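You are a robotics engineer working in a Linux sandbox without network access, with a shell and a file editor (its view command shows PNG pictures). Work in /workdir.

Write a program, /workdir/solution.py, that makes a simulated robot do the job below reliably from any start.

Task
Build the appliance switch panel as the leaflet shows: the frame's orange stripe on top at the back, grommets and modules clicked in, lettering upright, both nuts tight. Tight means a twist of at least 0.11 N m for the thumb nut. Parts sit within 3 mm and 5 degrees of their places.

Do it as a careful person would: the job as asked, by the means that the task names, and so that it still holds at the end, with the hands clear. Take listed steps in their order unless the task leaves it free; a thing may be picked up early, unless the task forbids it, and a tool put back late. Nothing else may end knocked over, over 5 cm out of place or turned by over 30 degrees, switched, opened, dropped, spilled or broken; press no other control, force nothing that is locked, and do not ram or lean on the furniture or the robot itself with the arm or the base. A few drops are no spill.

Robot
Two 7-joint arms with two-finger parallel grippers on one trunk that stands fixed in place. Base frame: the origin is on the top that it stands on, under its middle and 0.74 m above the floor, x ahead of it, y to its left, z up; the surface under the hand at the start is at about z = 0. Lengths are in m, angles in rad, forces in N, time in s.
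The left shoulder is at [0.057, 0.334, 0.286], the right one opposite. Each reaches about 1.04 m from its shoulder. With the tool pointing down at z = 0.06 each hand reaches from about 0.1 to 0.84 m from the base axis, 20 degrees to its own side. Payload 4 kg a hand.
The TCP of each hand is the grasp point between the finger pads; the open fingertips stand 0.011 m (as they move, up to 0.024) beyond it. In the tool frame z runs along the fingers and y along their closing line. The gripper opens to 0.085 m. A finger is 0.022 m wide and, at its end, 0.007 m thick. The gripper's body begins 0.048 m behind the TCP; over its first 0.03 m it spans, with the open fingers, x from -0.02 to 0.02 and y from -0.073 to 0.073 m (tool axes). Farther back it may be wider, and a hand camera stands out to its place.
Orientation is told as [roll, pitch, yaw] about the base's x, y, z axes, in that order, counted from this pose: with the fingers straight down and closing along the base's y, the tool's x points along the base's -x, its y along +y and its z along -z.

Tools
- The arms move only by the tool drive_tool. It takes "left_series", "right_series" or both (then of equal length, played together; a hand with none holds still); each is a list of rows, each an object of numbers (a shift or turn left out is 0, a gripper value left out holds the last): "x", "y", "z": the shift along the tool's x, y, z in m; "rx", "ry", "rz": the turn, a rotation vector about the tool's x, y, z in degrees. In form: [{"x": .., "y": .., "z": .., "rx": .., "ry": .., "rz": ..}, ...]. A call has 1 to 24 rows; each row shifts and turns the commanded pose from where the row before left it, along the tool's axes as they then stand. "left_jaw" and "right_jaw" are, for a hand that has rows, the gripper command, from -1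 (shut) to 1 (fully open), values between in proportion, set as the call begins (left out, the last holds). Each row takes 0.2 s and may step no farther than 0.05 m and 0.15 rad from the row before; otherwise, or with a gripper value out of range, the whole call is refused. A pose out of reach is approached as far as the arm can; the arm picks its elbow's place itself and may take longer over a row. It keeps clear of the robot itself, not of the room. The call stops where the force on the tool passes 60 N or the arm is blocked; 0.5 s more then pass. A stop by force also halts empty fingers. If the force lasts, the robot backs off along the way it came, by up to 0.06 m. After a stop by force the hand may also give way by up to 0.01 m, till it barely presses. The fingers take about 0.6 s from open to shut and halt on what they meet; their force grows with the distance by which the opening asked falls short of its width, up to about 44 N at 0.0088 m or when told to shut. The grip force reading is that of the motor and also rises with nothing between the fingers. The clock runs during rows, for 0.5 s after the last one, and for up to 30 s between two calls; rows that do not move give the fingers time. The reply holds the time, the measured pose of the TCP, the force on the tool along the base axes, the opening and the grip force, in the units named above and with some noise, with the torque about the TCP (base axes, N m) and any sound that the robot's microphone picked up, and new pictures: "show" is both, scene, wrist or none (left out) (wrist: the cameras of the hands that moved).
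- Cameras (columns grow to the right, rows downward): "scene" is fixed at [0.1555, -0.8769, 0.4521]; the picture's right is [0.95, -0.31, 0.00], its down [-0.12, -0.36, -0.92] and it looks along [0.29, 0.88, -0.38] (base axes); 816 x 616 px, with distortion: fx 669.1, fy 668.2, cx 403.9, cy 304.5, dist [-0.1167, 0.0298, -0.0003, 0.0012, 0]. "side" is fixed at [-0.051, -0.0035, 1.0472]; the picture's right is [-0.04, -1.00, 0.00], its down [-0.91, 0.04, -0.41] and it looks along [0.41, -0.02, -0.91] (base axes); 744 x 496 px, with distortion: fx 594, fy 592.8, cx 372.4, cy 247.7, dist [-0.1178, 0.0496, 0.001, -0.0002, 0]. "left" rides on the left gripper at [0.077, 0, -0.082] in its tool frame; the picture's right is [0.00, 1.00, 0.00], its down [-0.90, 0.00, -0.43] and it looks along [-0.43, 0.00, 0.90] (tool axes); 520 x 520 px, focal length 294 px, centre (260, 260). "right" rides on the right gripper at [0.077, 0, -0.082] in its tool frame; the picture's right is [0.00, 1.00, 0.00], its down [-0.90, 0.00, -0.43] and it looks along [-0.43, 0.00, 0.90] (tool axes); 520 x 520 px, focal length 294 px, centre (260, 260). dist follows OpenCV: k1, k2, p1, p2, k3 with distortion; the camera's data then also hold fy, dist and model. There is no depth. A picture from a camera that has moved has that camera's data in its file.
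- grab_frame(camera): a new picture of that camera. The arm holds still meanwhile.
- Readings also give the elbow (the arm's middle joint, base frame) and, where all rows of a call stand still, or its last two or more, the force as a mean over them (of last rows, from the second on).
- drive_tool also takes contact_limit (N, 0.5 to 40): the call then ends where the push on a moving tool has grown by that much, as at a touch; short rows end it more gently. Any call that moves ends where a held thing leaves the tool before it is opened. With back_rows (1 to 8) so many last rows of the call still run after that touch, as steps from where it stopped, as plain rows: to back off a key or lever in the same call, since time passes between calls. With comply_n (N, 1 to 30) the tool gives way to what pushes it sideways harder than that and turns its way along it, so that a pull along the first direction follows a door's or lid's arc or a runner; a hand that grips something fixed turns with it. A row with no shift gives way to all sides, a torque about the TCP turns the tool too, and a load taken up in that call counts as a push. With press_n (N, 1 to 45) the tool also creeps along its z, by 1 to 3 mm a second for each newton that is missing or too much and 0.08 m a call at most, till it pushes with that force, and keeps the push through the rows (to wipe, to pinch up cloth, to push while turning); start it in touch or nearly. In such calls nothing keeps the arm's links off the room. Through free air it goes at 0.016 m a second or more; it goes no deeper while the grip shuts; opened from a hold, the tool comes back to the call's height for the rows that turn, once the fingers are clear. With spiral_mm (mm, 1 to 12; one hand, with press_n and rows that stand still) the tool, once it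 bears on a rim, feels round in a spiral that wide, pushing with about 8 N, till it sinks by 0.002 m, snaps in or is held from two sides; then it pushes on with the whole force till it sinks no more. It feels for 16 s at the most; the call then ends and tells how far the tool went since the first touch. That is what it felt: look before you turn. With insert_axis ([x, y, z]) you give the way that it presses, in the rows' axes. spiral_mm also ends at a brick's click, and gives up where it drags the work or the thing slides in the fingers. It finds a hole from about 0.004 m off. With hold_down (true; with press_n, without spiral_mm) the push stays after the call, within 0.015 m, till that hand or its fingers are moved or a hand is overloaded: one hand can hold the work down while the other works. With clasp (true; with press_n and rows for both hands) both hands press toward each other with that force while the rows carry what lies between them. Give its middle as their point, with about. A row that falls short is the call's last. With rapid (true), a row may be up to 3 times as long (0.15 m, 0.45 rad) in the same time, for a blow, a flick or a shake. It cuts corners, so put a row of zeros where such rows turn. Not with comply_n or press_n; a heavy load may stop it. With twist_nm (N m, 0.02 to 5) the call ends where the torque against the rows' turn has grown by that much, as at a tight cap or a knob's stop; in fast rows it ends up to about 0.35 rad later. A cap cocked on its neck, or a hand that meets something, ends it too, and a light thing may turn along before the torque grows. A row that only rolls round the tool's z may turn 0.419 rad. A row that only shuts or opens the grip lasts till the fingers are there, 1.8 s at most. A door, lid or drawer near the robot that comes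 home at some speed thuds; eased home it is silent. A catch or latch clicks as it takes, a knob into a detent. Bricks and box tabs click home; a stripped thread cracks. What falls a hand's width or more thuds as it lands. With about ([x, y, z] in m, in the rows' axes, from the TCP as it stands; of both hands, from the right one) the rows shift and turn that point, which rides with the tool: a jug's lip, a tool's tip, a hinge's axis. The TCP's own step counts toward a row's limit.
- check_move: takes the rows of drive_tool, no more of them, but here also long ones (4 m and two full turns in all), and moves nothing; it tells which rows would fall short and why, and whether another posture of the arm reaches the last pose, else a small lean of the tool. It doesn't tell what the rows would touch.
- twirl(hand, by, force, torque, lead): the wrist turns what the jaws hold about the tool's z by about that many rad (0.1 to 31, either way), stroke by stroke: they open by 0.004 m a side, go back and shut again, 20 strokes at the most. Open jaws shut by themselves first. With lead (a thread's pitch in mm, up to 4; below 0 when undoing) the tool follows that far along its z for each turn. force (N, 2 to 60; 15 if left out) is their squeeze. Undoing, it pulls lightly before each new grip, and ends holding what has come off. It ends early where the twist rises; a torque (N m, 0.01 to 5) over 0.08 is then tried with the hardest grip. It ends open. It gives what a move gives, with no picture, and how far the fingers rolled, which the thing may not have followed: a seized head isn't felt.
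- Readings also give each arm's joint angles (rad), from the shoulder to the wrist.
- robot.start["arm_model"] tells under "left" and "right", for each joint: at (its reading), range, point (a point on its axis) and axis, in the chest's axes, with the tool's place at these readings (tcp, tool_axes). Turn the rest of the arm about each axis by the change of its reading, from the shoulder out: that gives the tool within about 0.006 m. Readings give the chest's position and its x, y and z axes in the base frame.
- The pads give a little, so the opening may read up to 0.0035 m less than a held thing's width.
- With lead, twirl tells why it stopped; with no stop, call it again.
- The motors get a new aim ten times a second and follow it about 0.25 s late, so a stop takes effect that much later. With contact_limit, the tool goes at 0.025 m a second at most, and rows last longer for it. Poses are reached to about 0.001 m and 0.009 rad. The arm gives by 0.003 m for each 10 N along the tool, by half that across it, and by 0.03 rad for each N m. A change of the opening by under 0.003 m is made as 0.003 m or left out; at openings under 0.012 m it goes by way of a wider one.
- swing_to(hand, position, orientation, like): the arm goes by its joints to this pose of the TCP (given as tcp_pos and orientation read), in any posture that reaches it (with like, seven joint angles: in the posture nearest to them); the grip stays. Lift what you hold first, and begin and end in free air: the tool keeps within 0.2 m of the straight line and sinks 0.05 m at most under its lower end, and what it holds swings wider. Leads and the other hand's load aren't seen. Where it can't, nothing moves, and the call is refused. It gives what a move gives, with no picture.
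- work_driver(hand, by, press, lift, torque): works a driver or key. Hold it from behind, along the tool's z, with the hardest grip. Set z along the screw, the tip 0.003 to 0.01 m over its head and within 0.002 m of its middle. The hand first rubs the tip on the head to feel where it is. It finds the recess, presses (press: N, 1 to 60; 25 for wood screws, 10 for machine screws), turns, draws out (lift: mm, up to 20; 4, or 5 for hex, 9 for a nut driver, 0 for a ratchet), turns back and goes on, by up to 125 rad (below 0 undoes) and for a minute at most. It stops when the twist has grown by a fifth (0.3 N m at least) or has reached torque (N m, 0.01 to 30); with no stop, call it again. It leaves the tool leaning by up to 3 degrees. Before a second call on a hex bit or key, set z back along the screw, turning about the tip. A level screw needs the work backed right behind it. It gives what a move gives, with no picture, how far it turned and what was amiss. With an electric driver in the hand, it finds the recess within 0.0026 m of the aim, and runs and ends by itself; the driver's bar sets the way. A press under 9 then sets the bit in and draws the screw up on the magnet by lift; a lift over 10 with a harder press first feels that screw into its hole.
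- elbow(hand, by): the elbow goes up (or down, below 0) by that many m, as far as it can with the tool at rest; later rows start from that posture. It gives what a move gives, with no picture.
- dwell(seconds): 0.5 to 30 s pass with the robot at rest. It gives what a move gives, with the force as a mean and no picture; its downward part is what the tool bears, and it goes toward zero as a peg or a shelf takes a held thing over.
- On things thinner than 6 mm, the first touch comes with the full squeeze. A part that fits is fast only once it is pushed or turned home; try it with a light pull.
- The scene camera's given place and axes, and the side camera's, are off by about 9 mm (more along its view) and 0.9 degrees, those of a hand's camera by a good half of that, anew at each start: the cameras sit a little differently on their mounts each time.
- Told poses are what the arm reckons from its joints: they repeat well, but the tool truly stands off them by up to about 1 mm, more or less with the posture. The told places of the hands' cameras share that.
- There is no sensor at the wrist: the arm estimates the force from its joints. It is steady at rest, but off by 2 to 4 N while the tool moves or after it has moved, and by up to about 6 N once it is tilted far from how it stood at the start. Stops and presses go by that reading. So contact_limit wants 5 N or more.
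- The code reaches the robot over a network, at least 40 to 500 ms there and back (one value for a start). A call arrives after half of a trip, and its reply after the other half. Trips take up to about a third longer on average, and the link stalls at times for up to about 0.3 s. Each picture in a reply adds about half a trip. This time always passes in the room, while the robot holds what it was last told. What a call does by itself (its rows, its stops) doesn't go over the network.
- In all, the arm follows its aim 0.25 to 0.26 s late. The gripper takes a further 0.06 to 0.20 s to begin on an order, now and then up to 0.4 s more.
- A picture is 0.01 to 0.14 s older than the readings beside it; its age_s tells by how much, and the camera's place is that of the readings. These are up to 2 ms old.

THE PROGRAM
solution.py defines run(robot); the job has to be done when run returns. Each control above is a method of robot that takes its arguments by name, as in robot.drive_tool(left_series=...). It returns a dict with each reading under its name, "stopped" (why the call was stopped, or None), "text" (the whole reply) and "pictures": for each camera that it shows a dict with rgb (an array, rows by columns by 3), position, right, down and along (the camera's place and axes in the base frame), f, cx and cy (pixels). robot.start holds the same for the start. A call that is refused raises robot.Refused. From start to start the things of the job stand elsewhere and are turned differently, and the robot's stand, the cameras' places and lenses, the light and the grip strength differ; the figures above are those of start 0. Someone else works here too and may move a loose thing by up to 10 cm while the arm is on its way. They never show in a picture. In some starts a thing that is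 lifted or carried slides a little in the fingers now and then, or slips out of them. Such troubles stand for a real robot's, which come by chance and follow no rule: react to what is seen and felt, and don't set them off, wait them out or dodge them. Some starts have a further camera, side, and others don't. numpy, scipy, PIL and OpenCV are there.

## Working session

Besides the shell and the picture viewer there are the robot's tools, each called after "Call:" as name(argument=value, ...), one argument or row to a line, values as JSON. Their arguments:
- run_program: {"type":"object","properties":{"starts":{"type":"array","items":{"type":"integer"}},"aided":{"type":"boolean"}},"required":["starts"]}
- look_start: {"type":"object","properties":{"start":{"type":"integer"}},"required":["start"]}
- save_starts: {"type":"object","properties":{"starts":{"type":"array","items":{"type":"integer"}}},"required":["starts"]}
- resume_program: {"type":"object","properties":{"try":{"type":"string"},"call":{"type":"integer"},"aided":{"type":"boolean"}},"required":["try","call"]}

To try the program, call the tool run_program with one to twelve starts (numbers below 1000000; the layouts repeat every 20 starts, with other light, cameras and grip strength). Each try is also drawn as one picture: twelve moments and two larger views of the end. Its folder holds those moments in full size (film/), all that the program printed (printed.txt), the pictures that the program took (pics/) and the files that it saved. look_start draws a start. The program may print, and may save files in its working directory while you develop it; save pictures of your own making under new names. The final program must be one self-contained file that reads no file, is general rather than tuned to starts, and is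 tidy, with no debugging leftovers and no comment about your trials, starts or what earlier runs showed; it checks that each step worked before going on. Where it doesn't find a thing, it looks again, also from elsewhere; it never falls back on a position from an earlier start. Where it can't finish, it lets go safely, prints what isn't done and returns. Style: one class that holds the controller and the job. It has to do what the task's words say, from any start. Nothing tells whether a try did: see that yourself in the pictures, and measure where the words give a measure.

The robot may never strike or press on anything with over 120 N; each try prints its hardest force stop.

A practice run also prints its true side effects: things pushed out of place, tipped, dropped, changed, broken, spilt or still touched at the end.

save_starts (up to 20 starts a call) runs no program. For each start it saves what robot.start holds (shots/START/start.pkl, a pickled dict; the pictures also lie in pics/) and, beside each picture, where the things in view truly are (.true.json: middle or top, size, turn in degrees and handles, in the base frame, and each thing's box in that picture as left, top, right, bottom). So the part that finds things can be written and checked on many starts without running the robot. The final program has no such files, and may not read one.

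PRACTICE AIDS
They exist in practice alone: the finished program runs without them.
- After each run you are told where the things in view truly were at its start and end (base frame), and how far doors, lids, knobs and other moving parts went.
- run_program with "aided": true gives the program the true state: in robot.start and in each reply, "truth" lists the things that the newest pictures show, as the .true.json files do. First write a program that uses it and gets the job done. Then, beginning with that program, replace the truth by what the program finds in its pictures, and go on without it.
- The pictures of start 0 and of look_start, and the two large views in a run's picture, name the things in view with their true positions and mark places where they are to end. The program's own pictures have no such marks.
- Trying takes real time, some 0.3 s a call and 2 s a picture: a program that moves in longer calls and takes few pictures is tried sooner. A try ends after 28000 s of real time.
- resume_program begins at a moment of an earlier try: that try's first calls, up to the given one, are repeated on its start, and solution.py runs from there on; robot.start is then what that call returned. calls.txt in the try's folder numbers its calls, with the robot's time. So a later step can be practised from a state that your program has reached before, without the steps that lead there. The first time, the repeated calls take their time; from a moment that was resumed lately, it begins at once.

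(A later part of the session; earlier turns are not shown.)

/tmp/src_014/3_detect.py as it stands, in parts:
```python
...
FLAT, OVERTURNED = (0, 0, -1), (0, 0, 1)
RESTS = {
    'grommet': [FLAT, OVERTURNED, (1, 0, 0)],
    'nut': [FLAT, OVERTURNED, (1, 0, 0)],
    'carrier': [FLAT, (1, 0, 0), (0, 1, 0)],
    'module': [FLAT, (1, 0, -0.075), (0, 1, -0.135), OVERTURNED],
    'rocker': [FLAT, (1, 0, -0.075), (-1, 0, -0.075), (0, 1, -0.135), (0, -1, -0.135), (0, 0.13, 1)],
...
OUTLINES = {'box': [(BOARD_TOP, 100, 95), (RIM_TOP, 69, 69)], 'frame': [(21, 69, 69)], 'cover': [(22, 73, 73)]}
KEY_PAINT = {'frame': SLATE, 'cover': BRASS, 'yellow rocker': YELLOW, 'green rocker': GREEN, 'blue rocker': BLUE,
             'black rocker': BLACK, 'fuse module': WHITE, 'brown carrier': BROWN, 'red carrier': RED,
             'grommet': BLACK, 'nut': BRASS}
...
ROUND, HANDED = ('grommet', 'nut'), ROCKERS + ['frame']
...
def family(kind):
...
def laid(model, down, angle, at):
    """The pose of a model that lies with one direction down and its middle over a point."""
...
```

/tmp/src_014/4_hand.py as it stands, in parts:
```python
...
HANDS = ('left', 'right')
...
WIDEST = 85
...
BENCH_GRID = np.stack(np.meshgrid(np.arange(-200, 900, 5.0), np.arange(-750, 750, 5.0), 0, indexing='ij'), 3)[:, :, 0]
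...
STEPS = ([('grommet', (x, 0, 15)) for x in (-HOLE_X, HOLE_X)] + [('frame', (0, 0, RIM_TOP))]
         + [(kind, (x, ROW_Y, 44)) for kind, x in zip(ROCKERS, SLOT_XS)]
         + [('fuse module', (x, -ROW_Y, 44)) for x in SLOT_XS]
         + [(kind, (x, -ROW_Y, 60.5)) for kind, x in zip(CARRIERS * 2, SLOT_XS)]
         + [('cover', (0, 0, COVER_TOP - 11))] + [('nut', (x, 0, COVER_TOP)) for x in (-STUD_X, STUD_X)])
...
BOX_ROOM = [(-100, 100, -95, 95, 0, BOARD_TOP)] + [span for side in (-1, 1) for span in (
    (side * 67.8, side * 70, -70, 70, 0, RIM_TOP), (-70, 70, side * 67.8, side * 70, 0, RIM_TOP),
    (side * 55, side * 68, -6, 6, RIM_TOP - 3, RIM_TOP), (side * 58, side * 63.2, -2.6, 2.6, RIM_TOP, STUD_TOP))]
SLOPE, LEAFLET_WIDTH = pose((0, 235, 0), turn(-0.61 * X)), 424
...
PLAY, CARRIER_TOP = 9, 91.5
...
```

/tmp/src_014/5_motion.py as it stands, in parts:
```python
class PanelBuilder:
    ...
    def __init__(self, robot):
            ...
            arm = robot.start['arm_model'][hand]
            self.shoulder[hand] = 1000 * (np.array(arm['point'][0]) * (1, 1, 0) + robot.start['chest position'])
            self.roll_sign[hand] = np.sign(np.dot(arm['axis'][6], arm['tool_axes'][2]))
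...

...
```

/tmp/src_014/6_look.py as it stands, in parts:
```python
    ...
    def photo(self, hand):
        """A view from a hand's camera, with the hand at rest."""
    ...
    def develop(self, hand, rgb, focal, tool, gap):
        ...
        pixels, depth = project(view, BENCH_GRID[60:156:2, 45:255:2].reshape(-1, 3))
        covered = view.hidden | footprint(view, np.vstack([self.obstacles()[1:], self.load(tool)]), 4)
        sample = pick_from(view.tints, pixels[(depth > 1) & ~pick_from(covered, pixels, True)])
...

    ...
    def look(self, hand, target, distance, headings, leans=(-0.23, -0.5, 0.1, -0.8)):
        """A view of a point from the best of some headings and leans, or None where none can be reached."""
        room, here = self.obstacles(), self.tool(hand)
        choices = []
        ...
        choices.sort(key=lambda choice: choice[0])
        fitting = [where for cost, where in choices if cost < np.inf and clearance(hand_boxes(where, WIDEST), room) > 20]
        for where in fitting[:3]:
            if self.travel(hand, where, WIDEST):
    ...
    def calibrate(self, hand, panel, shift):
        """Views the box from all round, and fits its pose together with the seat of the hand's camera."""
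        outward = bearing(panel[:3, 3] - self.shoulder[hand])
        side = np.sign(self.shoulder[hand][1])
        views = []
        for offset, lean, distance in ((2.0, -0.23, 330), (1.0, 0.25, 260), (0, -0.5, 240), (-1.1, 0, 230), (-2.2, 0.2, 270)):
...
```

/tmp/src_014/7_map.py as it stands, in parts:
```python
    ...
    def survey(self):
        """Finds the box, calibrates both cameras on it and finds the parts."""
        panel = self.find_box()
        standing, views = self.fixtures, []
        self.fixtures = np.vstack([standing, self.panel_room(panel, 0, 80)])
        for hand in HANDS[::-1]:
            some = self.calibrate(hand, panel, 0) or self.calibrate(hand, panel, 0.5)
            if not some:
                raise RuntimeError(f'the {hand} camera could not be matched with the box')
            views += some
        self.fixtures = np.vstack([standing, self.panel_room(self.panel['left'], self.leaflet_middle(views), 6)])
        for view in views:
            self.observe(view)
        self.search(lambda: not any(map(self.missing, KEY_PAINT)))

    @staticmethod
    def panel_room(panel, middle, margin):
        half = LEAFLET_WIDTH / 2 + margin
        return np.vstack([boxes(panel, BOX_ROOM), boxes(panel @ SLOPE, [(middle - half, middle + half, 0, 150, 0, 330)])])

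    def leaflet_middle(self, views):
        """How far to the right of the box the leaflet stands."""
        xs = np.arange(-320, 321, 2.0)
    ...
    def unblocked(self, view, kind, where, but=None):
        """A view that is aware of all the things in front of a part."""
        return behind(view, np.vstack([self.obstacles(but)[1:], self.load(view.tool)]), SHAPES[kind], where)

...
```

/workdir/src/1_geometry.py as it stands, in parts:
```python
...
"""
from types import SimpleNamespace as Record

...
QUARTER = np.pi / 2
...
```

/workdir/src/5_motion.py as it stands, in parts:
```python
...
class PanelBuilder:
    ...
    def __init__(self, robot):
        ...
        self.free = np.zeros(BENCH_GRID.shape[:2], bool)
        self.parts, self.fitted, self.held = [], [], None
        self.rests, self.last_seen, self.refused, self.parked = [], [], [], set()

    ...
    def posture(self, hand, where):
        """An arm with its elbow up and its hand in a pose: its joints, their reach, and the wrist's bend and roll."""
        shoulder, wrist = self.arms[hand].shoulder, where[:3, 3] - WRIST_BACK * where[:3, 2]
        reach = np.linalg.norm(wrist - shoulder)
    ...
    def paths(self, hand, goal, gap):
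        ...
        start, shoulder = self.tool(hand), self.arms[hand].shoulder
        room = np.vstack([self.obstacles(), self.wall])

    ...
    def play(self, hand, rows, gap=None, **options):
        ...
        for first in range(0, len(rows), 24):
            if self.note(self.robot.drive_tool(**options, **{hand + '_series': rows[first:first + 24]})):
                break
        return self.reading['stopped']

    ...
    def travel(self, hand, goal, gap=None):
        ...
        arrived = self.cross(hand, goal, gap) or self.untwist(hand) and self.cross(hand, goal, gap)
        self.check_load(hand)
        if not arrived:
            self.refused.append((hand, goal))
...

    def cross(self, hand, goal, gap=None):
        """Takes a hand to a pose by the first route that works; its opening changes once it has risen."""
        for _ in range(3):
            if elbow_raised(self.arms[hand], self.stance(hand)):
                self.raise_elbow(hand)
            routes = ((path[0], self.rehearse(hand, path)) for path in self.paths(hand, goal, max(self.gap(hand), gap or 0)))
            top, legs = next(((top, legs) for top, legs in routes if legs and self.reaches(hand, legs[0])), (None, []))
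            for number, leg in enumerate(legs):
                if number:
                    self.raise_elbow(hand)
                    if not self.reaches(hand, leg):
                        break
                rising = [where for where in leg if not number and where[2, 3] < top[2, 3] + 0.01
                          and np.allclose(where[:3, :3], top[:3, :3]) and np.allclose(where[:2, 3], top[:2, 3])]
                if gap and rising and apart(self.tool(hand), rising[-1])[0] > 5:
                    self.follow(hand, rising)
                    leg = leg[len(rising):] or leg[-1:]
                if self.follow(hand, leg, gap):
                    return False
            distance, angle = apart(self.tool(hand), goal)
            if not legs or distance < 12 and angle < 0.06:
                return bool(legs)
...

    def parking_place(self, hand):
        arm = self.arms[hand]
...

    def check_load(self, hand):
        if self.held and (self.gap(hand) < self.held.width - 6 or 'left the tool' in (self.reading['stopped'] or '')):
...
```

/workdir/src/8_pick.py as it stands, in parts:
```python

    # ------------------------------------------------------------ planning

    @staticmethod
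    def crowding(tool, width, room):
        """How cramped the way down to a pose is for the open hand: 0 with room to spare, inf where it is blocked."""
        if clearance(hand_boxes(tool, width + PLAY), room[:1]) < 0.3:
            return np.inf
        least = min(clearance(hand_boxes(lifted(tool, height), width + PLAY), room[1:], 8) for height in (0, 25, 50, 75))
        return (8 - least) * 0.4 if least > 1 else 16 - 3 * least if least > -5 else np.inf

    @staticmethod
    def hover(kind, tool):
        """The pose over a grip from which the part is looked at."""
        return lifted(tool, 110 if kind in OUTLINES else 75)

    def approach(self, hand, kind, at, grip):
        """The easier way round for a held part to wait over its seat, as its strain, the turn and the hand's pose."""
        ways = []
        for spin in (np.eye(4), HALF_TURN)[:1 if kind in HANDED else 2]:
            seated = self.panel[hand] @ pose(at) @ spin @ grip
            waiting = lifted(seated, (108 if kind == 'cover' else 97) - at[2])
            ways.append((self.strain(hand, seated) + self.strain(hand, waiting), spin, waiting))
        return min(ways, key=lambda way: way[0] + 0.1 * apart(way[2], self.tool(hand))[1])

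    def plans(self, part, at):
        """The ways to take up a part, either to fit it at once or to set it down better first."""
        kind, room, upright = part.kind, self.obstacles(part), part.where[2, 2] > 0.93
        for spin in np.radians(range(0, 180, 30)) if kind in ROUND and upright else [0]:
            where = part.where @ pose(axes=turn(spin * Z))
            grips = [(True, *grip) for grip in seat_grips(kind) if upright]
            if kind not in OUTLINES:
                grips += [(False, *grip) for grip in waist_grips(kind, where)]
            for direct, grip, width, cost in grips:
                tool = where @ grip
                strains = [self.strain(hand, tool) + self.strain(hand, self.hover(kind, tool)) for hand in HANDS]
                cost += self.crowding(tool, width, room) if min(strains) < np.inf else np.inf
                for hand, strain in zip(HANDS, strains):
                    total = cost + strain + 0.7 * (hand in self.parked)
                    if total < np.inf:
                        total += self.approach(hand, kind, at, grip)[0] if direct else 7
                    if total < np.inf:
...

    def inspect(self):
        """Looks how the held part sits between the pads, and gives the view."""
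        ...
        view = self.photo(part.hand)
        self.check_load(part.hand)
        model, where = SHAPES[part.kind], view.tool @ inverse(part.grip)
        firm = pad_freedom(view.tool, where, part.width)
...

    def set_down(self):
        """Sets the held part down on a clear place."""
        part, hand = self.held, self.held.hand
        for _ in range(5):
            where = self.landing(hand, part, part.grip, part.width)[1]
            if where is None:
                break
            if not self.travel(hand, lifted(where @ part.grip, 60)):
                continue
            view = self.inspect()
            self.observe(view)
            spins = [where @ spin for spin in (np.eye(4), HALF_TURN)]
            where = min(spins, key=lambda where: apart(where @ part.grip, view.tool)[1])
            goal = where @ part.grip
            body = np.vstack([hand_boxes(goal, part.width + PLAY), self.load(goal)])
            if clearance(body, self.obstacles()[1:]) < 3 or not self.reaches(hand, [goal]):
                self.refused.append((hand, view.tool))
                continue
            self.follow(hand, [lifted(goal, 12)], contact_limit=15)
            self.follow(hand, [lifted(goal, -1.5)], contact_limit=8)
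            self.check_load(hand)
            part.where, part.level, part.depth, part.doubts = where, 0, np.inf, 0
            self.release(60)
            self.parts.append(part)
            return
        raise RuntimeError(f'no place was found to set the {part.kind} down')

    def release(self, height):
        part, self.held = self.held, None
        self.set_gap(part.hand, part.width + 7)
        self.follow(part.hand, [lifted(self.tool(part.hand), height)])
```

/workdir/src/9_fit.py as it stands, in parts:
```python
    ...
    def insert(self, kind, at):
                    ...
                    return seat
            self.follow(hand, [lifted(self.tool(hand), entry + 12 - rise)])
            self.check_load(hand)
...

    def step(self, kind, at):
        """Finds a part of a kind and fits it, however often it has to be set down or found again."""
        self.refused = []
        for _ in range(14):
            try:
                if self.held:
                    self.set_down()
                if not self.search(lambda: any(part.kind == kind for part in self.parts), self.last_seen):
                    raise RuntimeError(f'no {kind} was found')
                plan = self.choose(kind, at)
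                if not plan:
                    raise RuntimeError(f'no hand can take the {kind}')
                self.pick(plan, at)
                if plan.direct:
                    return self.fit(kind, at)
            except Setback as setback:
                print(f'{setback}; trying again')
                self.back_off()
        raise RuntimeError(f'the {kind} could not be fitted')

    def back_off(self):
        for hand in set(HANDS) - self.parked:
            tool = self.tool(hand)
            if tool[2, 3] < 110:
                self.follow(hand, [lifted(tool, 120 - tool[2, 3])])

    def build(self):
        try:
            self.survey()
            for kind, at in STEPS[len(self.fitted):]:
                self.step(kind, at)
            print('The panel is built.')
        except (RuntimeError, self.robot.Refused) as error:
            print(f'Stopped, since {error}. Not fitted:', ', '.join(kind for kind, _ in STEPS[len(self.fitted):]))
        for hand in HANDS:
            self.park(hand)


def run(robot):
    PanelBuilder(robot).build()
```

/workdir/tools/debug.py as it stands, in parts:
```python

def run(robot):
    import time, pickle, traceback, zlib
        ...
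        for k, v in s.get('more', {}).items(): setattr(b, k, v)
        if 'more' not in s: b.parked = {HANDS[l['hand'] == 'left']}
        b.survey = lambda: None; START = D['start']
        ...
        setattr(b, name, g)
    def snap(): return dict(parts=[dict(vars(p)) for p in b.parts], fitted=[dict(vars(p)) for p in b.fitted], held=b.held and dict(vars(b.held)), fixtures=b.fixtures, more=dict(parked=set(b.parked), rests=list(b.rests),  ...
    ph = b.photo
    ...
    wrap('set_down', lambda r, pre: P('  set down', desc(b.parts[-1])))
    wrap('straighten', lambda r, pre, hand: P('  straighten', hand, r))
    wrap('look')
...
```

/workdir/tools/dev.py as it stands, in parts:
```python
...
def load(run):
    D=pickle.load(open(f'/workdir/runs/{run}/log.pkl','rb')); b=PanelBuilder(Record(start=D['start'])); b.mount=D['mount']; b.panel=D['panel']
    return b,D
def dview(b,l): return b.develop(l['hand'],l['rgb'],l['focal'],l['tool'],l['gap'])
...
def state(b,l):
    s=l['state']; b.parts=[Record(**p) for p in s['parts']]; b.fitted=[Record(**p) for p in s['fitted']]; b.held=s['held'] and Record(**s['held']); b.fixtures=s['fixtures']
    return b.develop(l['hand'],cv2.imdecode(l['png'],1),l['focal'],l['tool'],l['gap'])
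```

```bash
cd /workdir; export OMP_NUM_THREADS=1
python3 - <<'E'
p='src/5_motion.py'; s=open(p).read()
a=s.index("    def cross(self"); b=s.index("    def parking_place")
s=s[:a]+'''    def cross(self, hand, goal, gap=None):
        """Takes a hand to a pose by the first route that works, and plans anew where a later leg of it does not."""
        for _ in range(3):
            if elbow_raised(self.arms[hand], self.stance(hand)):
                self.raise_elbow(hand)
            routes = (self.rehearse(hand, path) for path in self.paths(hand, goal, max(self.gap(hand), gap or 0)))
            legs = next((legs for legs in routes if legs and self.reaches(hand, legs[0])), None)
            if not legs or self.follow(hand, legs[0], gap):
                return False
            for leg in legs[1:]:
                self.raise_elbow(hand)
                if not self.reaches(hand, leg):
                    break
                if self.follow(hand, leg):
                    return False
            distance, angle = apart(self.tool(hand), goal)
            if distance < 12 and angle < 0.06:
                return True
        return False

'''+s[b:]
s=s.replace("""            if self.note(self.robot.drive_tool(**options, **{hand + '_series': rows[first:first + 24]})):
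                break
""","""            stopped = self.note(self.robot.drive_tool(**options, **{hand + '_series': rows[first:first + 24]}))
            self.check_load()
            if stopped:
                break
""")
s=s.replace("""        self.check_load(hand)
        if not arrived:""","""        if not arrived:""")
a=s.index("    def check_load(self")
s=s[:a]+'''    def check_load(self):
        part = self.held
        if part and (self.gap(part.hand) < part.width - 6 or 'left the tool' in (self.reading['stopped'] or '')):
            self.held, self.lost = None, Record(kind=part.kind, at=self.tool(part.hand)[:3, 3], fell=True)
            raise Setback(f'the {part.kind} slipped out of the fingers')
'''
s=s.replace("self.parts, self.fitted, self.held = [], [], None","self.parts, self.fitted, self.held, self.lost = [], [], None, None")
s=s.replace("self.rests, self.last_seen, self.refused, self.parked = [], [], [], set()","self.rests, self.refused, self.parked = [], [], set()")
open(p,'w').write(s)

p='src/6_look.py'; s=open(p).read()
s=s.replace("self.obstacles()[1:]","self.obstacles()")
s=s.replace("room, here = self.obstacles(), self.tool(hand)","room, here = np.vstack([self.obstacles(), self.wall]), self.tool(hand)")
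s=s.replace("""        fitting = [where for cost, where in choices if cost < np.inf and clearance(hand_boxes(where, WIDEST), room) > 20]
""","""        fitting = [where for cost, where in choices if cost < 40 and self.links_clear(self.posture(hand, where).joints)
                   and min(clearance(hand_boxes(where, WIDEST), room), lowest(hand_boxes(where, WIDEST))) > 20]
""")
s=s.replace("""        outward = bearing(panel[:3, 3] - self.shoulder[hand])
        side = np.sign(self.shoulder[hand][1])
""","""        outward, side = bearing(panel[:3, 3] - self.arms[hand].shoulder), self.arms[hand].side
""")
open(p,'w').write(s)

p='src/7_map.py'; s=open(p).read()
s=s.replace("self.obstacles()[1:]","self.obstacles()").replace("self.obstacles(but)[1:]","self.obstacles(but)").replace("self.shoulder[hand]","self.arms[hand].shoulder")
a=s.index("        standing, views"); b=s.index("    def leaflet_middle")
s=s[:a]+'''        standing, views = self.fixtures, []
        self.furnish(standing, panel, 0, 80)
        for hand in HANDS[::-1]:
            some = self.calibrate(hand, panel, 0) or self.calibrate(hand, panel, 0.5)
            if not some:
                raise RuntimeError(f'the {hand} camera could not be matched with the box')
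            views += some
        self.furnish(standing, self.panel['left'], self.leaflet_middle(views), 6)
        for view in views:
            self.observe(view)
        self.search(lambda: not any(map(self.missing, KEY_PAINT)))

    def furnish(self, standing, panel, middle, margin):
        """Puts the box, the leaflet and the wall on the map."""
        half = LEAFLET_WIDTH / 2 + margin
        self.fixtures, self.wall = np.vstack([standing, boxes(panel, BOX_ROOM)]), boxes(panel, WALL)
        self.leaflet = boxes(panel @ SLOPE, [(middle - half, middle + half, 0, 150, 0, 330)])

'''+s[b:]
open(p,'w').write(s)

p='src/8_pick.py'; s=open(p).read()
a=s.index("    def inspect(self)"); b=s.index("    def set_down(self)")
inspect=s[a:b].replace("        self.check_load(part.hand)\n","")
s='''
    # ------------------------------------------------------------ planning

    def crowding(self, hand, tool, width, room):
        """How cramped the way down to a pose is for the open hand: 0 with room to spare, inf where it is blocked."""
        if lowest(hand_boxes(tool, width + PLAY)) < 0.3 or not self.links_clear(self.posture(hand, tool).joints):
            return np.inf
        least = min(clearance(hand_boxes(lifted(tool, height), width + PLAY), room, 8) for height in (0, 25, 50, 75))
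        return (8 - least) * 0.4 if least > 1 else 20 - 4 * least if least > -3 else np.inf

    @staticmethod
    def hover(kind, tool):
        """The pose over a grip from which the part is looked at."""
        return lifted(tool, 110 if kind in OUTLINES else 75)

    def approach(self, hand, kind, at, grip):
        """The easier way round for a held part to wait over its seat, as its strain, the turn and the hand's pose."""
        ways = []
        for spin in (np.eye(4), HALF_TURN)[:1 if kind in HANDED else 2]:
            seated = self.panel[hand] @ pose(at) @ spin @ grip
            waiting = lifted(seated, (108 if kind == 'cover' else 97) - at[2])
            ways.append((self.strain(hand, seated) + self.strain(hand, waiting), spin, waiting))
        return min(ways, key=lambda way: way[0] + 0.1 * apart(way[2], self.tool(hand))[1])

    def plans(self, part, at):
        """The ways to take up a part, either to fit it at once or to set it down better first.

        Their costs leave out the crowding and the place to set it down; the latter will cost no less than ahead.
        """
        kind, upright = part.kind, part.where[2, 2] > 0.93
        for spin in np.radians(range(0, 180, 30)) if kind in ROUND and upright else [0]:
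            where = part.where @ pose(axes=turn(spin * Z))
            grips = [(True, *grip) for grip in seat_grips(kind) if upright and at]
            grips += [(False, *grip) for grip in waist_grips(kind, where)] if kind not in OUTLINES else []
            for direct, grip, width, cost in grips:
                tool = where @ grip
                ahead = 0 if direct or can_rest(kind, FLAT, grip, width) else 9
                for hand in HANDS:
                    total = cost + self.strain(hand, tool) + self.strain(hand, self.hover(kind, tool))
                    total += 0.7 * (hand in self.parked) + (self.approach(hand, kind, at, grip)[0] if direct else 7)
                    if total < np.inf:
                        yield Record(part=part, hand=hand, direct=direct, grip=grip, width=width, tool=tool,
                                     cost=total, ahead=ahead)

    def best_plan(self, parts, at):
        """The cheapest plan for any of some parts, or one of endless cost."""
        best = Record(cost=np.inf)
        plans = [plan for part in parts for plan in self.plans(part, at)]
        for plan in sorted(plans, key=lambda plan: plan.cost + plan.ahead):
            if plan.cost + plan.ahead + 1 > best.cost:
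                break
            plan.cost += self.crowding(plan.hand, plan.tool, plan.width, self.obstacles(plan.part))
            if plan.cost + plan.ahead + 1 < best.cost:
                plan.cost += 0 if plan.direct else self.landing(plan.hand, plan.part, plan.grip, plan.width)[0]
                best = min(best, plan, key=lambda plan: plan.cost)
        return best

    def choose(self, kind, at):
        """The next thing to take up for a step: a part of its kind, or one that is in the way of it."""
        known = self.parts
        wanted = [part for part in known if part.kind == kind]
        wanted = [part for part in wanted if part.level > FLOOR_TOP - 1] or wanted
        best = self.best_plan(wanted, at)
        for other in known if best.cost > 25 else []:
            if other.kind not in OUTLINES and any(0 < apart(other.where, part.where)[0] < 120 for part in wanted):
                self.parts = [part for part in known if part is not other]
                freed = self.best_plan([part for part in wanted if part is not other], at)
                self.parts = known
                clearing = self.best_plan([other], None) if freed.cost + 10 < best.cost else None
                if clearing and clearing.cost < 25:
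                    return clearing
        if best.cost == np.inf:
            raise RuntimeError(f'no hand can take the {kind}')
        return best

    def spots(self, hand, part):
        """Clear places on the bench from which a hand can take a part straight down, each with its cost."""
        size = 31 if part.kind in OUTLINES else 13
        clear = cv2.erode(np.uint8(self.free), np.ones((size, size), np.uint8), borderValue=0)
        room, panel, found = self.obstacles(part), self.panel[hand][:3, 3], []
        for spot in BENCH_GRID[::7, ::7][clear[::7, ::7] > 0]:
            if np.linalg.norm(spot - panel) < 400 and all(np.linalg.norm(spot - at) > 150 for at in self.rests):
                tool = pose(spot + 50 * Z, hand_axes(bearing(spot - self.arms[hand].shoulder) + QUARTER))
                cost = self.strain(hand, tool) + np.linalg.norm(spot - (panel + part.where[:3, 3]) / 2) / 300
                spare = clearance(boxes(pose(spot), [(-2.8 * size, 2.8 * size) * 2 + (0, 150)]), room)
                if cost < 6 and spare > 5:
                    found.append((cost + (30 - spare) / 40, spot))
        return sorted(found, key=lambda entry: entry[0])[:50]

    def landing(self, hand, part, grip, width):
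        """The cost and the pose of the best way to set a part down, with the grip that is to follow in mind."""
        kind, room, spots, choices = part.kind, self.obstacles(part), self.spots(hand, part), []
        for down in RESTS.get(family(kind), [FLAT]):
            if down[2] > 0.5 or not can_rest(kind, down, grip, width):
                continue
            turned = [laid(SHAPES[kind], down, angle, np.zeros(3)) for angle in np.radians(range(0, 360, 20))]
            sequels = list(seat_grips(kind)) if down == FLAT else [
                sequel for sequel in waist_grips(kind, turned[0]) if can_rest(kind, FLAT, *sequel[:2])]
            for spot_cost, spot in spots:
                for where in (pose(spot) @ where for where in turned):
                    tool = where @ grip
                    cost = spot_cost + 9 * (down != FLAT) + 2 * (1 + tool[2, 2]) + self.strain(hand, tool)
                    if cost < np.inf:
                        cost += self.strain(hand, lifted(tool, 60)) + 0.2 * apart(tool, part.where @ grip)[1]
                        choices.append((cost, where, sequels))
        best = np.inf, None
        for cost, where, sequels in sorted(choices, key=lambda choice: choice[0])[:500]:
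            if cost + 1 > best[0]:
                break
            cost += self.prospect(where, sequels, room)
            if cost < best[0] and self.crowding(hand, where @ grip, width + 10, room) == 0:
                best = cost, where
        return best

    def prospect(self, where, grips, room):
        """The cost of the best of some grips on a part that lay in a pose."""
        ways = [(cost + self.strain(hand, where @ grip), hand, where @ grip, width)
                for grip, width, cost in grips for hand in HANDS]
        ways = sorted((way for way in ways if way[0] < 20), key=lambda way: way[0])[:2]
        return min((cost + self.crowding(*way, room) for cost, *way in ways), default=np.inf)

    # ------------------------------------------------------------ taking up and setting down

    def pick(self, plan, at):
        """Looks at a part from close by, then takes it up."""
        hand, part, kind = plan.hand, plan.part, plan.part.kind
        hover = self.hover(kind, plan.tool)

        def setback(reason):
            self.refused.append((hand, hover))
            return Setback(reason)

        if not self.travel(hand, hover, plan.width + PLAY):
            raise setback(f'the {hand} hand found no way to the {kind}')
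        view = self.photo(hand)
        if not self.review(view, part, closely=True):
            self.forget(part)
            self.lost = Record(kind=kind, at=plan.tool[:3, 3], fell=part.level > 15)
            self.observe(view)
            raise setback(f'the {kind} was not where it had been seen')
        self.observe(view, but=part)
        alike = [other for other in self.plans(part, at) if (np.array(apart(other.tool, plan.tool)) < (25, 0.3)).all()
                 and (other.hand, other.direct, other.width) == (hand, plan.direct, plan.width)]
        plan = min(alike, key=lambda other: other.cost + 9 * apart(other.tool, plan.tool)[1] + other.ahead
                   + self.crowding(hand, other.tool, other.width, self.obstacles(part)), default=None)
        if part.kind != kind or not plan or self.crowding(hand, plan.tool, plan.width, self.obstacles(part)) == np.inf:
            raise Setback(f'the {kind} looked different from close by')
        if not self.reaches(hand, [lifted(plan.tool, 45), plan.tool]):
            raise setback(f'the {hand} hand cannot reach down to the {kind}')
        if self.follow(hand, [lifted(plan.tool, 45)]) or self.follow(hand, [plan.tool], contact_limit=10):
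            raise setback(f'the fingers met something on the way to the {kind}')
        self.settle(hand, plan.tool)
        self.set_gap(hand, 0)
        if not -4.5 < self.gap(hand) - plan.width < 2:
            self.set_gap(hand, max(self.gap(hand), plan.width) + PLAY)
            raise Setback(f'the fingers did not close on the {kind} as they should')
        self.forget(part)
        if kind in OUTLINES:
            self.rests.append(part.where[:3, 3])
        self.held, part.hand, part.grip, part.width = part, hand, plan.grip, plan.width

'''+inspect+'''    def set_down(self):
        """Sets the held part down on a clear place, as well as its grip allows."""
        part, hand = self.held, self.held.hand
        for _ in range(5):
            where = self.landing(hand, part, part.grip, part.width)[1]
            if where is None:
                break
            if not self.travel(hand, lifted(where @ part.grip, 60)):
                continue
            view = self.inspect()
            self.observe(view)
            where = min((where, where @ HALF_TURN), key=lambda where: apart(where @ part.grip, view.tool)[1])
            goal = where @ part.grip
            if lowest(hand_boxes(goal, part.width)) < 0:
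                continue
            if clearance(self.body(goal, part.width + PLAY), self.obstacles()) < 3 or not self.reaches(hand, [goal]):
                self.refused.append((hand, view.tool))
                continue
            self.touch_down(goal)
            part.where, part.level, part.depth, part.doubts = where, 0, np.inf, 0
            self.parts.append(part)
            return
        self.let_go()

    def let_go(self):
        """Lowers the held part to the bench as it hangs, and leaves it to settle and be found again."""
        part, hand = self.held, self.held.hand
        heading = split_axes(self.tool(hand)[:3, :3])[1]
        goals = [pose(spot, hand_axes(heading + spin)) for _, spot in self.spots(hand, part)[:20:4] for spin in (0, 2, -2)]
        goals = [lifted(goal, 1.5 - lowest(self.body(goal, part.width))) for goal in goals]
        for goal in goals:
            if self.crowding(hand, goal, part.width, self.obstacles()) < 2 and self.travel(hand, lifted(goal, 60)):
                self.touch_down(goal)
                self.lost = Record(kind=part.kind, at=goal[:3, 3], fell=False)
                return
        raise RuntimeError(f'no place was found to set the {part.kind} down')

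    def touch_down(self, goal):
        hand = self.held.hand
        if not self.follow(hand, [lifted(goal, 12)], contact_limit=15):
            self.follow(hand, [lifted(goal, -1.5)], contact_limit=8)
        self.release(60)

    def release(self, height):
        part, self.held = self.held, None
        self.set_gap(part.hand, part.width + 7)
        self.rise(part.hand, height)
'''
open(p,'w').write(s)

p='src/9_fit.py'; s=open(p).read()
import re
s=re.sub(r" *self.check_load\(hand\)\n","",s)
s=s.replace("self.follow(hand, [lifted(self.tool(hand), entry + 12 - rise)])","self.rise(hand, entry + 12 - rise)")
a=s.index("    def step(self"); b=s.index("def run(robot)")
s=s[:a]+'''    def step(self, kind, at):
        """Finds a part of a kind and fits it, however often it has to be set down or found again."""
        self.refused = []
        for _ in range(24):
            try:
                if self.held:
                    self.set_down()
                if self.lost:
                    self.recover()
                if not self.search(lambda: any(part.kind == kind for part in self.parts)):
                    raise RuntimeError(f'no {kind} was found')
                plan = self.choose(kind, at)
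                self.pick(plan, at if plan.direct else None)
                if plan.direct:
                    return self.fit(kind, at)
            except Setback as setback:
                print(f'Trying again, since {setback}.')
                self.back_off()
        raise RuntimeError(f'the {kind} could not be fitted')

    def recover(self):
        """Looks for a part that has gone astray, beginning where it last was."""
        lost, self.lost = self.lost, None
        self.search(lambda: self.missing(lost.kind) <= 0, [lost.at * (1, 1, 0)])

    def back_off(self):
        for hand in set(HANDS) - self.parked:
            with suppress(Setback):
                if self.tool(hand)[2, 3] < 120:
                    self.rise(hand, 130 - self.tool(hand)[2, 3])

    def build(self):
        try:
            self.survey()
            for kind, at in STEPS[len(self.fitted):]:
                self.step(kind, at)
            print('The panel is built.')
        except (RuntimeError, self.robot.Refused) as error:
            print(f'Stopped, since {error}. Not fitted:', ', '.join(kind for kind, _ in STEPS[len(self.fitted):]))
        self.withdraw()

    def withdraw(self):
        """Puts down what is still held and takes both hands away."""
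        with suppress(Setback, RuntimeError, self.robot.Refused):
            self.refused = []
            if self.held:
                self.let_go()
        with suppress(Setback, self.robot.Refused):
            self.back_off()
            for hand in HANDS:
                self.park(hand)


'''+s[b:]
open(p,'w').write(s)
p='src/1_geometry.py'; s=open(p).read()
s=s.replace("from types import","from contextlib import suppress\nfrom types import")
open(p,'w').write(s)

p='tools/debug.py'; s=open(p).read()
s=s.replace("last_seen=list(b.last_seen)","lost=b.lost, wall=b.wall, leaflet=b.leaflet")
s=s.replace("wrap('straighten', lambda r, pre, hand: P('  straighten', hand, r))","""wrap('untwist', lambda r, pre, hand: P('  untwist', hand, r, np.array(b.reading[hand + '_joint angles'])))
    wrap('raise_elbow', lambda r, pre, hand: P('  elbow', hand, pre, np.array(b.reading[hand + '_joint angles'])), lambda hand: np.array(b.reading[hand + '_joint angles']))
    wrap('cross', lambda r, pre, hand, goal, gap=None: r or P('  no route', hand, goal[:3, 3], goal[:3, 2], np.array(b.reading[hand + '_joint angles'])))
    wrap('let_go', lambda r, pre: P('  let go'))
    wrap('recover', lambda r, pre: P('  recovered', pre.kind, pre.at, b.missing(pre.kind), [desc(p) for p in b.parts if p.kind == pre.kind]), lambda: b.lost)""")
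s=s.replace("lost=b.lost,","lost=b.lost and dict(vars(b.lost)),").replace("        if 'more' not in s:","        if b.lost: b.lost = Record(**b.lost)\n        if 'more' not in s:")
open(p,'w').write(s)
p='tools/dev.py'; s=open(p).read()
s=s.replace("b.fixtures=s['fixtures']\n","""b.fixtures=s['fixtures']; m=s.get('more',{}); b.parked=m.get('parked',set()); b.rests=m.get('rests',[])
    if 'wall' in m: b.wall,b.leaflet=m['wall'],m['leaflet']
    else: b.wall=boxes(b.panel['left'],WALL); b.leaflet=s['fixtures'][-1:]; b.fixtures=s['fixtures'][1:-1]
""").replace("b.panel=D['panel']\n","b.panel=D['panel']; b.free=D['free']\n")
open(p,'w').write(s)
E
cat > /tmp/p3.py <<'E'
exec(open('/workdir/tools/dev.py').read())
def desc(p): return '%s@%s^%.1f' % (p.kind, p.where[:2, 3].round().astype(int), p.where[2, 2])
for run,i,steps in (('014_start2',62,[10]),('014_start4',63,[5]),('014_start9',18,[0,2,3,4,5,6,7,11,12,15,16])):
    b,D=load(run); state(b,D['log'][i])
    for k in steps:
        t=time.time(); r=b.choose(*STEPS[k]); t=time.time()-t
        L=None if r.direct else b.landing(r.hand,r.part,r.grip,r.width)[1]
        print(run,desc(r.part),r.hand,r.direct,'w',r.width,'cost %.1f'%r.cost,r.tool[:3,2],'land',None if L is None else (L[:3,3].round(),L[2,2].round(1)),'%.1fs'%t)
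E
python3 /tmp/p3.py
```

```text
014_start2 fuse module@[342 201]^0.1 right False w 35.3 cost 19.7 [-0.07 -0.02 -1.  ] land (array([307., 236.,  11.]), np.float64(0.1)) 0.2s
014_start4 green rocker@[554 167]^0.1 left False w 42 cost 16.8 [ 0.  0. -1.] land (array([519., 237.,  11.]), np.float64(0.1)) 0.1s
014_start9 grommet@[ 377 -188]^1.0 right True w 26 cost 0.6 [-0.  0. -1.] land None 0.1s
014_start9 frame@[ 445 -294]^1.0 right True w 55 cost 0.0 [ 0. -0. -1.] land None 0.0s
014_start9 blue rocker@[248 228]^0.1 right False w 42 cost 17.5 [-0.  0. -1.] land (array([205., 182.,  11.]), np.float64(0.1)) 0.2s
014_start9 yellow rocker@[  9 195]^1.0 right True w 34 cost 0.0 [ 0.01  0.01 -1.  ] land None 0.0s
014_start9 green rocker@[277 118]^0.1 right False w 42 cost 10.8 [-0.08 -0.33 -0.94] land (array([ 605., -295.,    0.]), np.float64(1.0)) 0.4s
014_start9 black rocker@[149 200]^1.0 right True w 34 cost 0.0 [ 0. -0. -1.] land None 0.0s
014_start9 fuse module@[128 113]^1.0 right True w 34 cost 0.0 [-0.    0.01 -1.  ] land None 0.0s
014_start9 brown carrier@[338 104]^1.0 right True w 24 cost 0.0 [ 0.01  0.01 -1.  ] land None 0.0s
014_start9 red carrier@[208 315]^1.0 right True w 24 cost 1.6 [ 0. -0. -1.] land None 0.0s
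014_start9 cover@[ 564 -138]^1.0 right True w 26 cost 0.0 [-0.   -0.01 -1.  ] land None 0.0s
014_start9 nut@[393  30]^1.0 right True w 15.5 cost 0.0 [ 0.    0.01 -1.  ] land None 0.1s
```

```bash
cd /workdir; wc -l src/*.py tools/*; ls runs | tail -30; cat tools/mk.sh; cat tools/brief.sh
```

```text
    240 src/1_geometry.py
    149 src/2_vision.py
    239 src/3_detect.py
    194 src/4_hand.py
    270 src/5_motion.py
    102 src/6_look.py
    136 src/7_map.py
    234 src/8_pick.py
    186 src/9_fit.py
      0 tools/__pycache__
     41 tools/ba.py
     47 tools/base.py
     19 tools/box0.pkl
      3 tools/brief.sh
      5 tools/callof.py
     40 tools/collect.py
     84 tools/debug.py
     55 tools/dev.py
     14 tools/m_box.py
     13 tools/m_box2.py
     16 tools/m_fin.py
     27 tools/m_mod.py
     32 tools/m_parts.py
    111 tools/meas.py
      3 tools/mk.sh
     11 tools/montage.py
   2271 total
002_start0
003_start20
004_start0
005_start0
006_start0
007_start0
008_start0
009_start1
010_start11
010_start14
010_start16
010_start7
010_start9
011_start1
012_start1
013_start7
013_start9
014_start11
014_start14
014_start2
014_start3
014_start4
014_start9
015_start6
015_start9
#!/bin/bash
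# usage: mk.sh [extra files]  -> builds /workdir/solution.py
cat /workdir/src/[0-9]*.py "$@" > /workdir/solution.py; python3 -m py_compile /workdir/solution.py
#!/bin/bash
# odd lines of the debug logs of a run number
for d in /workdir/runs/$1_*; do echo "== $d"; sed 's/stopped in row[^:]*://' $d/dbg.txt | grep -v "check \|seat \[\|PLAN\|picked\|inhand\|lower rise\|press \|  SEATED\|set down\|twirl" | cut -c1-${2:-170} | head -${3:-30}; donewc: tools/__pycache__: Is a directory
```

```bash
cd /workdir; cat src/1_geometry.py
```

```text
"""Builds the appliance switch panel with two arms and their hand cameras.

Lengths are in mm and poses are 4 x 4 matrices, in the base frame unless said otherwise.
Panel axes: x to the right, y to the back (toward the leaflet), z up from the bench.
"""
from contextlib import suppress
from types import SimpleNamespace as Record

import cv2
import numpy as np
from scipy.ndimage import gaussian_filter1d
from scipy.optimize import least_squares
from scipy.spatial.transform import Rotation

X, Y, Z = np.eye(3)
QUARTER = np.pi / 2
HALF_TURN = np.diag([-1.0, -1, 1, 1])


# ---------------------------------------------------------------- geometry

def turn(vector):
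    """The rotation matrix of a rotation vector."""
    return cv2.Rodrigues(np.asarray(vector, float))[0]


def turn_vector(matrix):
    return Rotation.from_matrix(matrix).as_rotvec()


def pose(at=(0, 0, 0), axes=None):
    result = np.eye(4)
    result[:3, 3] = at
    if axes is not None:
        result[:3, :3] = axes
    return result


def moved(where, points):
    return points @ where[:3, :3].T + where[:3, 3]


def lifted(where, height):
    return pose(height * Z) @ where


def inverse(where):
    return pose(-where[:3, 3] @ where[:3, :3], where[:3, :3].T)


def unit(vector):
    return vector / max(np.linalg.norm(vector), 1e-9)


def wrapped(angle):
    return (angle + np.pi) % (2 * np.pi) - np.pi


def bearing(vector):
    return np.arctan2(vector[1], vector[0])


def levelled(where):
    """A pose set down level on the bench."""
    return pose(where[:3, 3] * (1, 1, 0), turn(bearing(where[:3, 0]) * Z))


def apart(one, other):
    """The distance and the angle between two poses."""
    cosine = (np.trace(one[:3, :3].T @ other[:3, :3]) - 1) / 2
    return np.linalg.norm(one[:3, 3] - other[:3, 3]), np.arccos(np.clip(cosine, -1, 1))


def swing(start, end):
    """The shortest rotation vector that takes one direction into another."""
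    axis = np.cross(start, end)
    return unit(axis) * np.arctan2(np.linalg.norm(axis), start @ end)


def boxes(where, spans):
    """Oriented boxes (rows of centre, three axes, half sizes) from spans (x0, x1, y0, y1, z0, z1)."""
    spans = np.array(spans, float).reshape(-1, 3, 2)
    result = np.empty((len(spans), 5, 3))
    result[:, 0] = moved(where, spans.mean(2))
    result[:, 1:4] = where[:3, :3].T
    result[:, 4] = np.abs(spans[..., 1] - spans[..., 0]) / 2
    return result


def box_corners(box):
    signs = np.array([(i, j, k) for i in (-1, 1) for j in (-1, 1) for k in (-1, 1)])
    return box[0] + (signs * box[4]) @ box[1:4]


def lowest(things):
    return (things[:, 0, 2] - (np.abs(things[:, 1:4, 2]) * things[:, 4]).sum(1)).min()


def clearance(ones, others, enough=30):
    """A lower bound of the distance between two sets of boxes; below 0 where they overlap."""
    reach = np.linalg.norm(ones[:, 4], axis=1)[:, None]
    local = np.einsum('ijk,jlk->ijl', ones[:, None, 0] - others[:, 0], others[:, 1:4])
    i, j = np.nonzero((np.abs(local) - others[:, 4]).max(2) < reach + enough)
    if not len(i):
        return enough
    a, b = ones[i], others[j]
    crossed = np.cross(a[:, 1:4, None], b[:, None, 1:4]).reshape(-1, 9, 3)
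    axes = np.concatenate([a[:, 1:4], b[:, 1:4], crossed], 1)
    length = np.linalg.norm(axes, axis=2)
    gap = np.abs(axes @ (a[:, 0] - b[:, 0])[..., None])
    for side in (a, b):
        gap -= np.abs(axes @ side[:, 1:4].transpose(0, 2, 1)) @ side[:, 4, :, None]
    gap = np.where(length > 1e-3, gap[..., 0] / np.maximum(length, 1e-3), -np.inf)
    return min(gap.max(1).min(), enough)


def in_the_way(things, eye, points):
    """For each point and each box, whether the box stands between an eye and the point."""
    start = np.einsum('jlk,jk->jl', things[:, 1:4], eye - things[:, 0])
    way = np.einsum('jlk,ik->ijl', things[:, 1:4], points - eye) + 1e-9
    one, other = (-things[:, 4] - start) / way, (things[:, 4] - start) / way
    return np.minimum(one, other).max(2).clip(0) < np.maximum(one, other).min(2).clip(None, 0.997)


# ---------------------------------------------------------------- shapes of the things

def ring(x0, x1, y0, y1, z):
    return np.array([(x0, y0, z), (x1, y0, z), (x1, y1, z), (x0, y1, z)], float)


def block(x0, x1, y0, y1, z0, z1, paint):
    return ring(x0, x1, y0, y1, z0), ring(x0, x1, y0, y1, z1), paint


def slab(width, length, z0, z1, paint):
    return block(-width / 2, width / 2, -length / 2, length / 2, z0, z1, paint)


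def drum(lower, upper, z0, z1, paint, x=0, sides=20):
    angle = np.arange(sides) * 2 * np.pi / sides
    circle = np.c_[np.cos(angle), np.sin(angle), 0 * angle] / 2
    return circle * lower + (x, 0, z0), circle * upper + (x, 0, z1), paint


def shape(solids):
    """Gathers convex solids, each two rings of corners and a paint, for ray casting and edge matching."""
    normals, offsets, edges, paints = [], [], [], []
    for low, high, paint in solids:
        ahead = np.roll(np.arange(len(low)), -1)
        caps = [np.cross(cap[1] - cap[0], cap[2] - cap[0]) for cap in (low, high)]
        normal = np.vstack([np.cross(high[ahead] - low, high - low[ahead])] + caps)
        anchor = np.vstack([low, low[0], high[0]])
        outward = np.sign(((anchor - (low + high).mean(0) / 2) * normal).sum(1))
        normal *= (outward / np.linalg.norm(normal, axis=1))[:, None]
        normals.append(normal)
        offsets.append((normal * anchor).sum(1))
        edges.append(np.stack([np.vstack([low, high, low]), np.vstack([low[ahead], high[ahead], high])], 1))
        paints += [paint] * len(normal)
    corners = np.vstack(edges)[:, 0]
    counts = [len(offset) for offset in offsets]
    span = np.c_[corners.min(0), corners.max(0)]
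    facets = np.unique(np.c_[np.rint(np.vstack(normals)), paints], axis=0, return_inverse=True)[1].ravel()
    pieces = [np.c_[some.min((0, 1)), some.max((0, 1))] for some in edges]
    return Record(normals=np.vstack(normals), offsets=np.concatenate(offsets), edges=np.vstack(edges), facets=facets,
                  first=np.cumsum([0] + counts[:-1]), owner=np.repeat(np.arange(len(counts)), counts),
                  paints=np.array(paints), corners=corners, pieces=pieces, span=span, middle=span.mean(1),
                  radius=np.linalg.norm(corners - span.mean(1), axis=1).max())


def cast(model, origin, rays):
    """The depth along each ray and the face that it meets (inf and -1 for none)."""
    slope = rays @ model.normals.T
    slope[slope == 0] = 1e-12
    depth = (model.offsets - model.normals @ origin) / slope
    entry = np.where(slope < 0, depth, -np.inf)
    enter = np.maximum.reduceat(entry, model.first, axis=1)
    leave = np.minimum.reduceat(np.where(slope > 0, depth, np.inf), model.first, axis=1)
    enter[(enter > leave) | (enter <= 0)] = np.inf
    nearest = enter.min(1)
    face = np.where(model.owner == enter.argmin(1)[:, None], entry, -np.inf).argmax(1)
    return nearest, np.where(np.isfinite(nearest), face, -1)


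def plate(size, thickness, windows, near, far, hole, paint):
    """A square plate with two rows of windows and a square hole for each stud."""
    edge, half = size / 2, hole / 2
    cuts = [-edge] + [x for window in windows for x in window] + [edge]
    spans = [(half - STUD_X, STUD_X - half, -half, half)]
    for side in (-1, 1):
        spans += [(-edge, edge, side * far, side * edge), (-edge, edge, side * half, side * near),
                  (side * (STUD_X + half), side * edge, -half, half)]
        spans += [(x0, x1, side * near, side * far) for x0, x1 in zip(cuts[::2], cuts[1::2])]
    return [block(*span, 0, thickness, paint) for span in spans]


def module(paint):
    solids = [slab(21.3, 36, 0, 22, WHITE), slab(25, 42, 22, 24.5, WHITE), slab(24, 34, 24.5, 35.3, paint)]
    if paint == WHITE:
        return solids + [slab(12.7, 24.8, 34, 35.32, CAVITY)]
    # The high end of the rocker, at -y, is the foot of its lettering.
    wedge = ring(-9.1, 9.1, -14, 14, 0) + np.outer([40.3, 40.3, 36.6, 36.6], Z)
    return solids + [(ring(-9.1, 9.1, -14, 14, 34), wedge, paint)]


def carrier(paint):
    return [slab(12, 24, 1, 29.5, paint), slab(12.04, 10.4, 6.5, 9.7, WHITE)] + [
        (ring(-6, 6, -12, 12, wide), ring(-4.5, 4.5, -10.5, 10.5, narrow), paint) for wide, narrow in ((1, 0), (29.5, 31))]


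def back_box():
    solids = [slab(200, 190, 0, BOARD_TOP, BOARD), slab(139.7, 139.7, BOARD_TOP, FLOOR_TOP, STEEL)]
    for side in (-1, 1):
        solids += [block(side * 67.85, side * 69.85, -69.85, 69.85, BOARD_TOP, RIM_TOP, STEEL),
                   block(-69.85, 69.85, side * 67.85, side * 69.85, BOARD_TOP, RIM_TOP, STEEL),
                   block(side * 55.3, side * 67.85, -5.65, 5.65, RIM_TOP - 3, RIM_TOP, STEEL),
                   drum(20.7, 20.7, FLOOR_TOP - 1, FLOOR_TOP + 0.02, HOLE, side * HOLE_X),
                   drum(5, 5, RIM_TOP, STUD_TOP, BRASS, side * STUD_X, 10)]
    return solids


BENCH, WHITE, CAVITY, BLUE, YELLOW, GREEN, BLACK, RED, BROWN, BRASS, SLATE, ORANGE, BOARD, STEEL, HOLE = range(15)
BOARD_TOP, FLOOR_TOP, RIM_TOP, FRAME_TOP, COVER_TOP, STUD_TOP = 18, 20, 58, 66, 72.5, 82
HOLE_X, STUD_X, ROW_Y, SLOT_XS = 26, 60.6, 30.7, (-39, -13, 13, 39)

SHAPES = {name: shape(solids) for name, solids in {
    'box': back_box(),
    'grommet': [drum(19, 19, 0, 4.6, BLACK), drum(26.3, 26.3, 4.6, 13.6, BLACK), drum(26.3, 12, 13.6, 18, BLACK)],
    'frame': plate(137.5, 8, [(x - 11.5, x + 11.5) for x in SLOT_XS], 11.8, 49.7, 6.9, SLATE)
    + [block(-56.5, 56.5, 56.7, 66.9, 7, 8.02, ORANGE)],
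    'blue rocker': module(BLUE),
    'yellow rocker': module(YELLOW),
    'green rocker': module(GREEN),
    'black rocker': module(BLACK),
    'fuse module': module(WHITE),
    'brown carrier': carrier(BROWN),
    'red carrier': carrier(RED),
    'cover': plate(145.5, 11, [(-52.8, 52.8)], 12.1, 50.2, 8, BRASS),
    'nut': [drum(13, 15.5, 0, 1.5, BRASS), drum(15.5, 15.5, 1.5, 14, BRASS), drum(15.5, 10.2, 14, 17.6, BRASS),
            drum(5, 5, -0.02, 1, HOLE, sides=10)],
}.items()}
```

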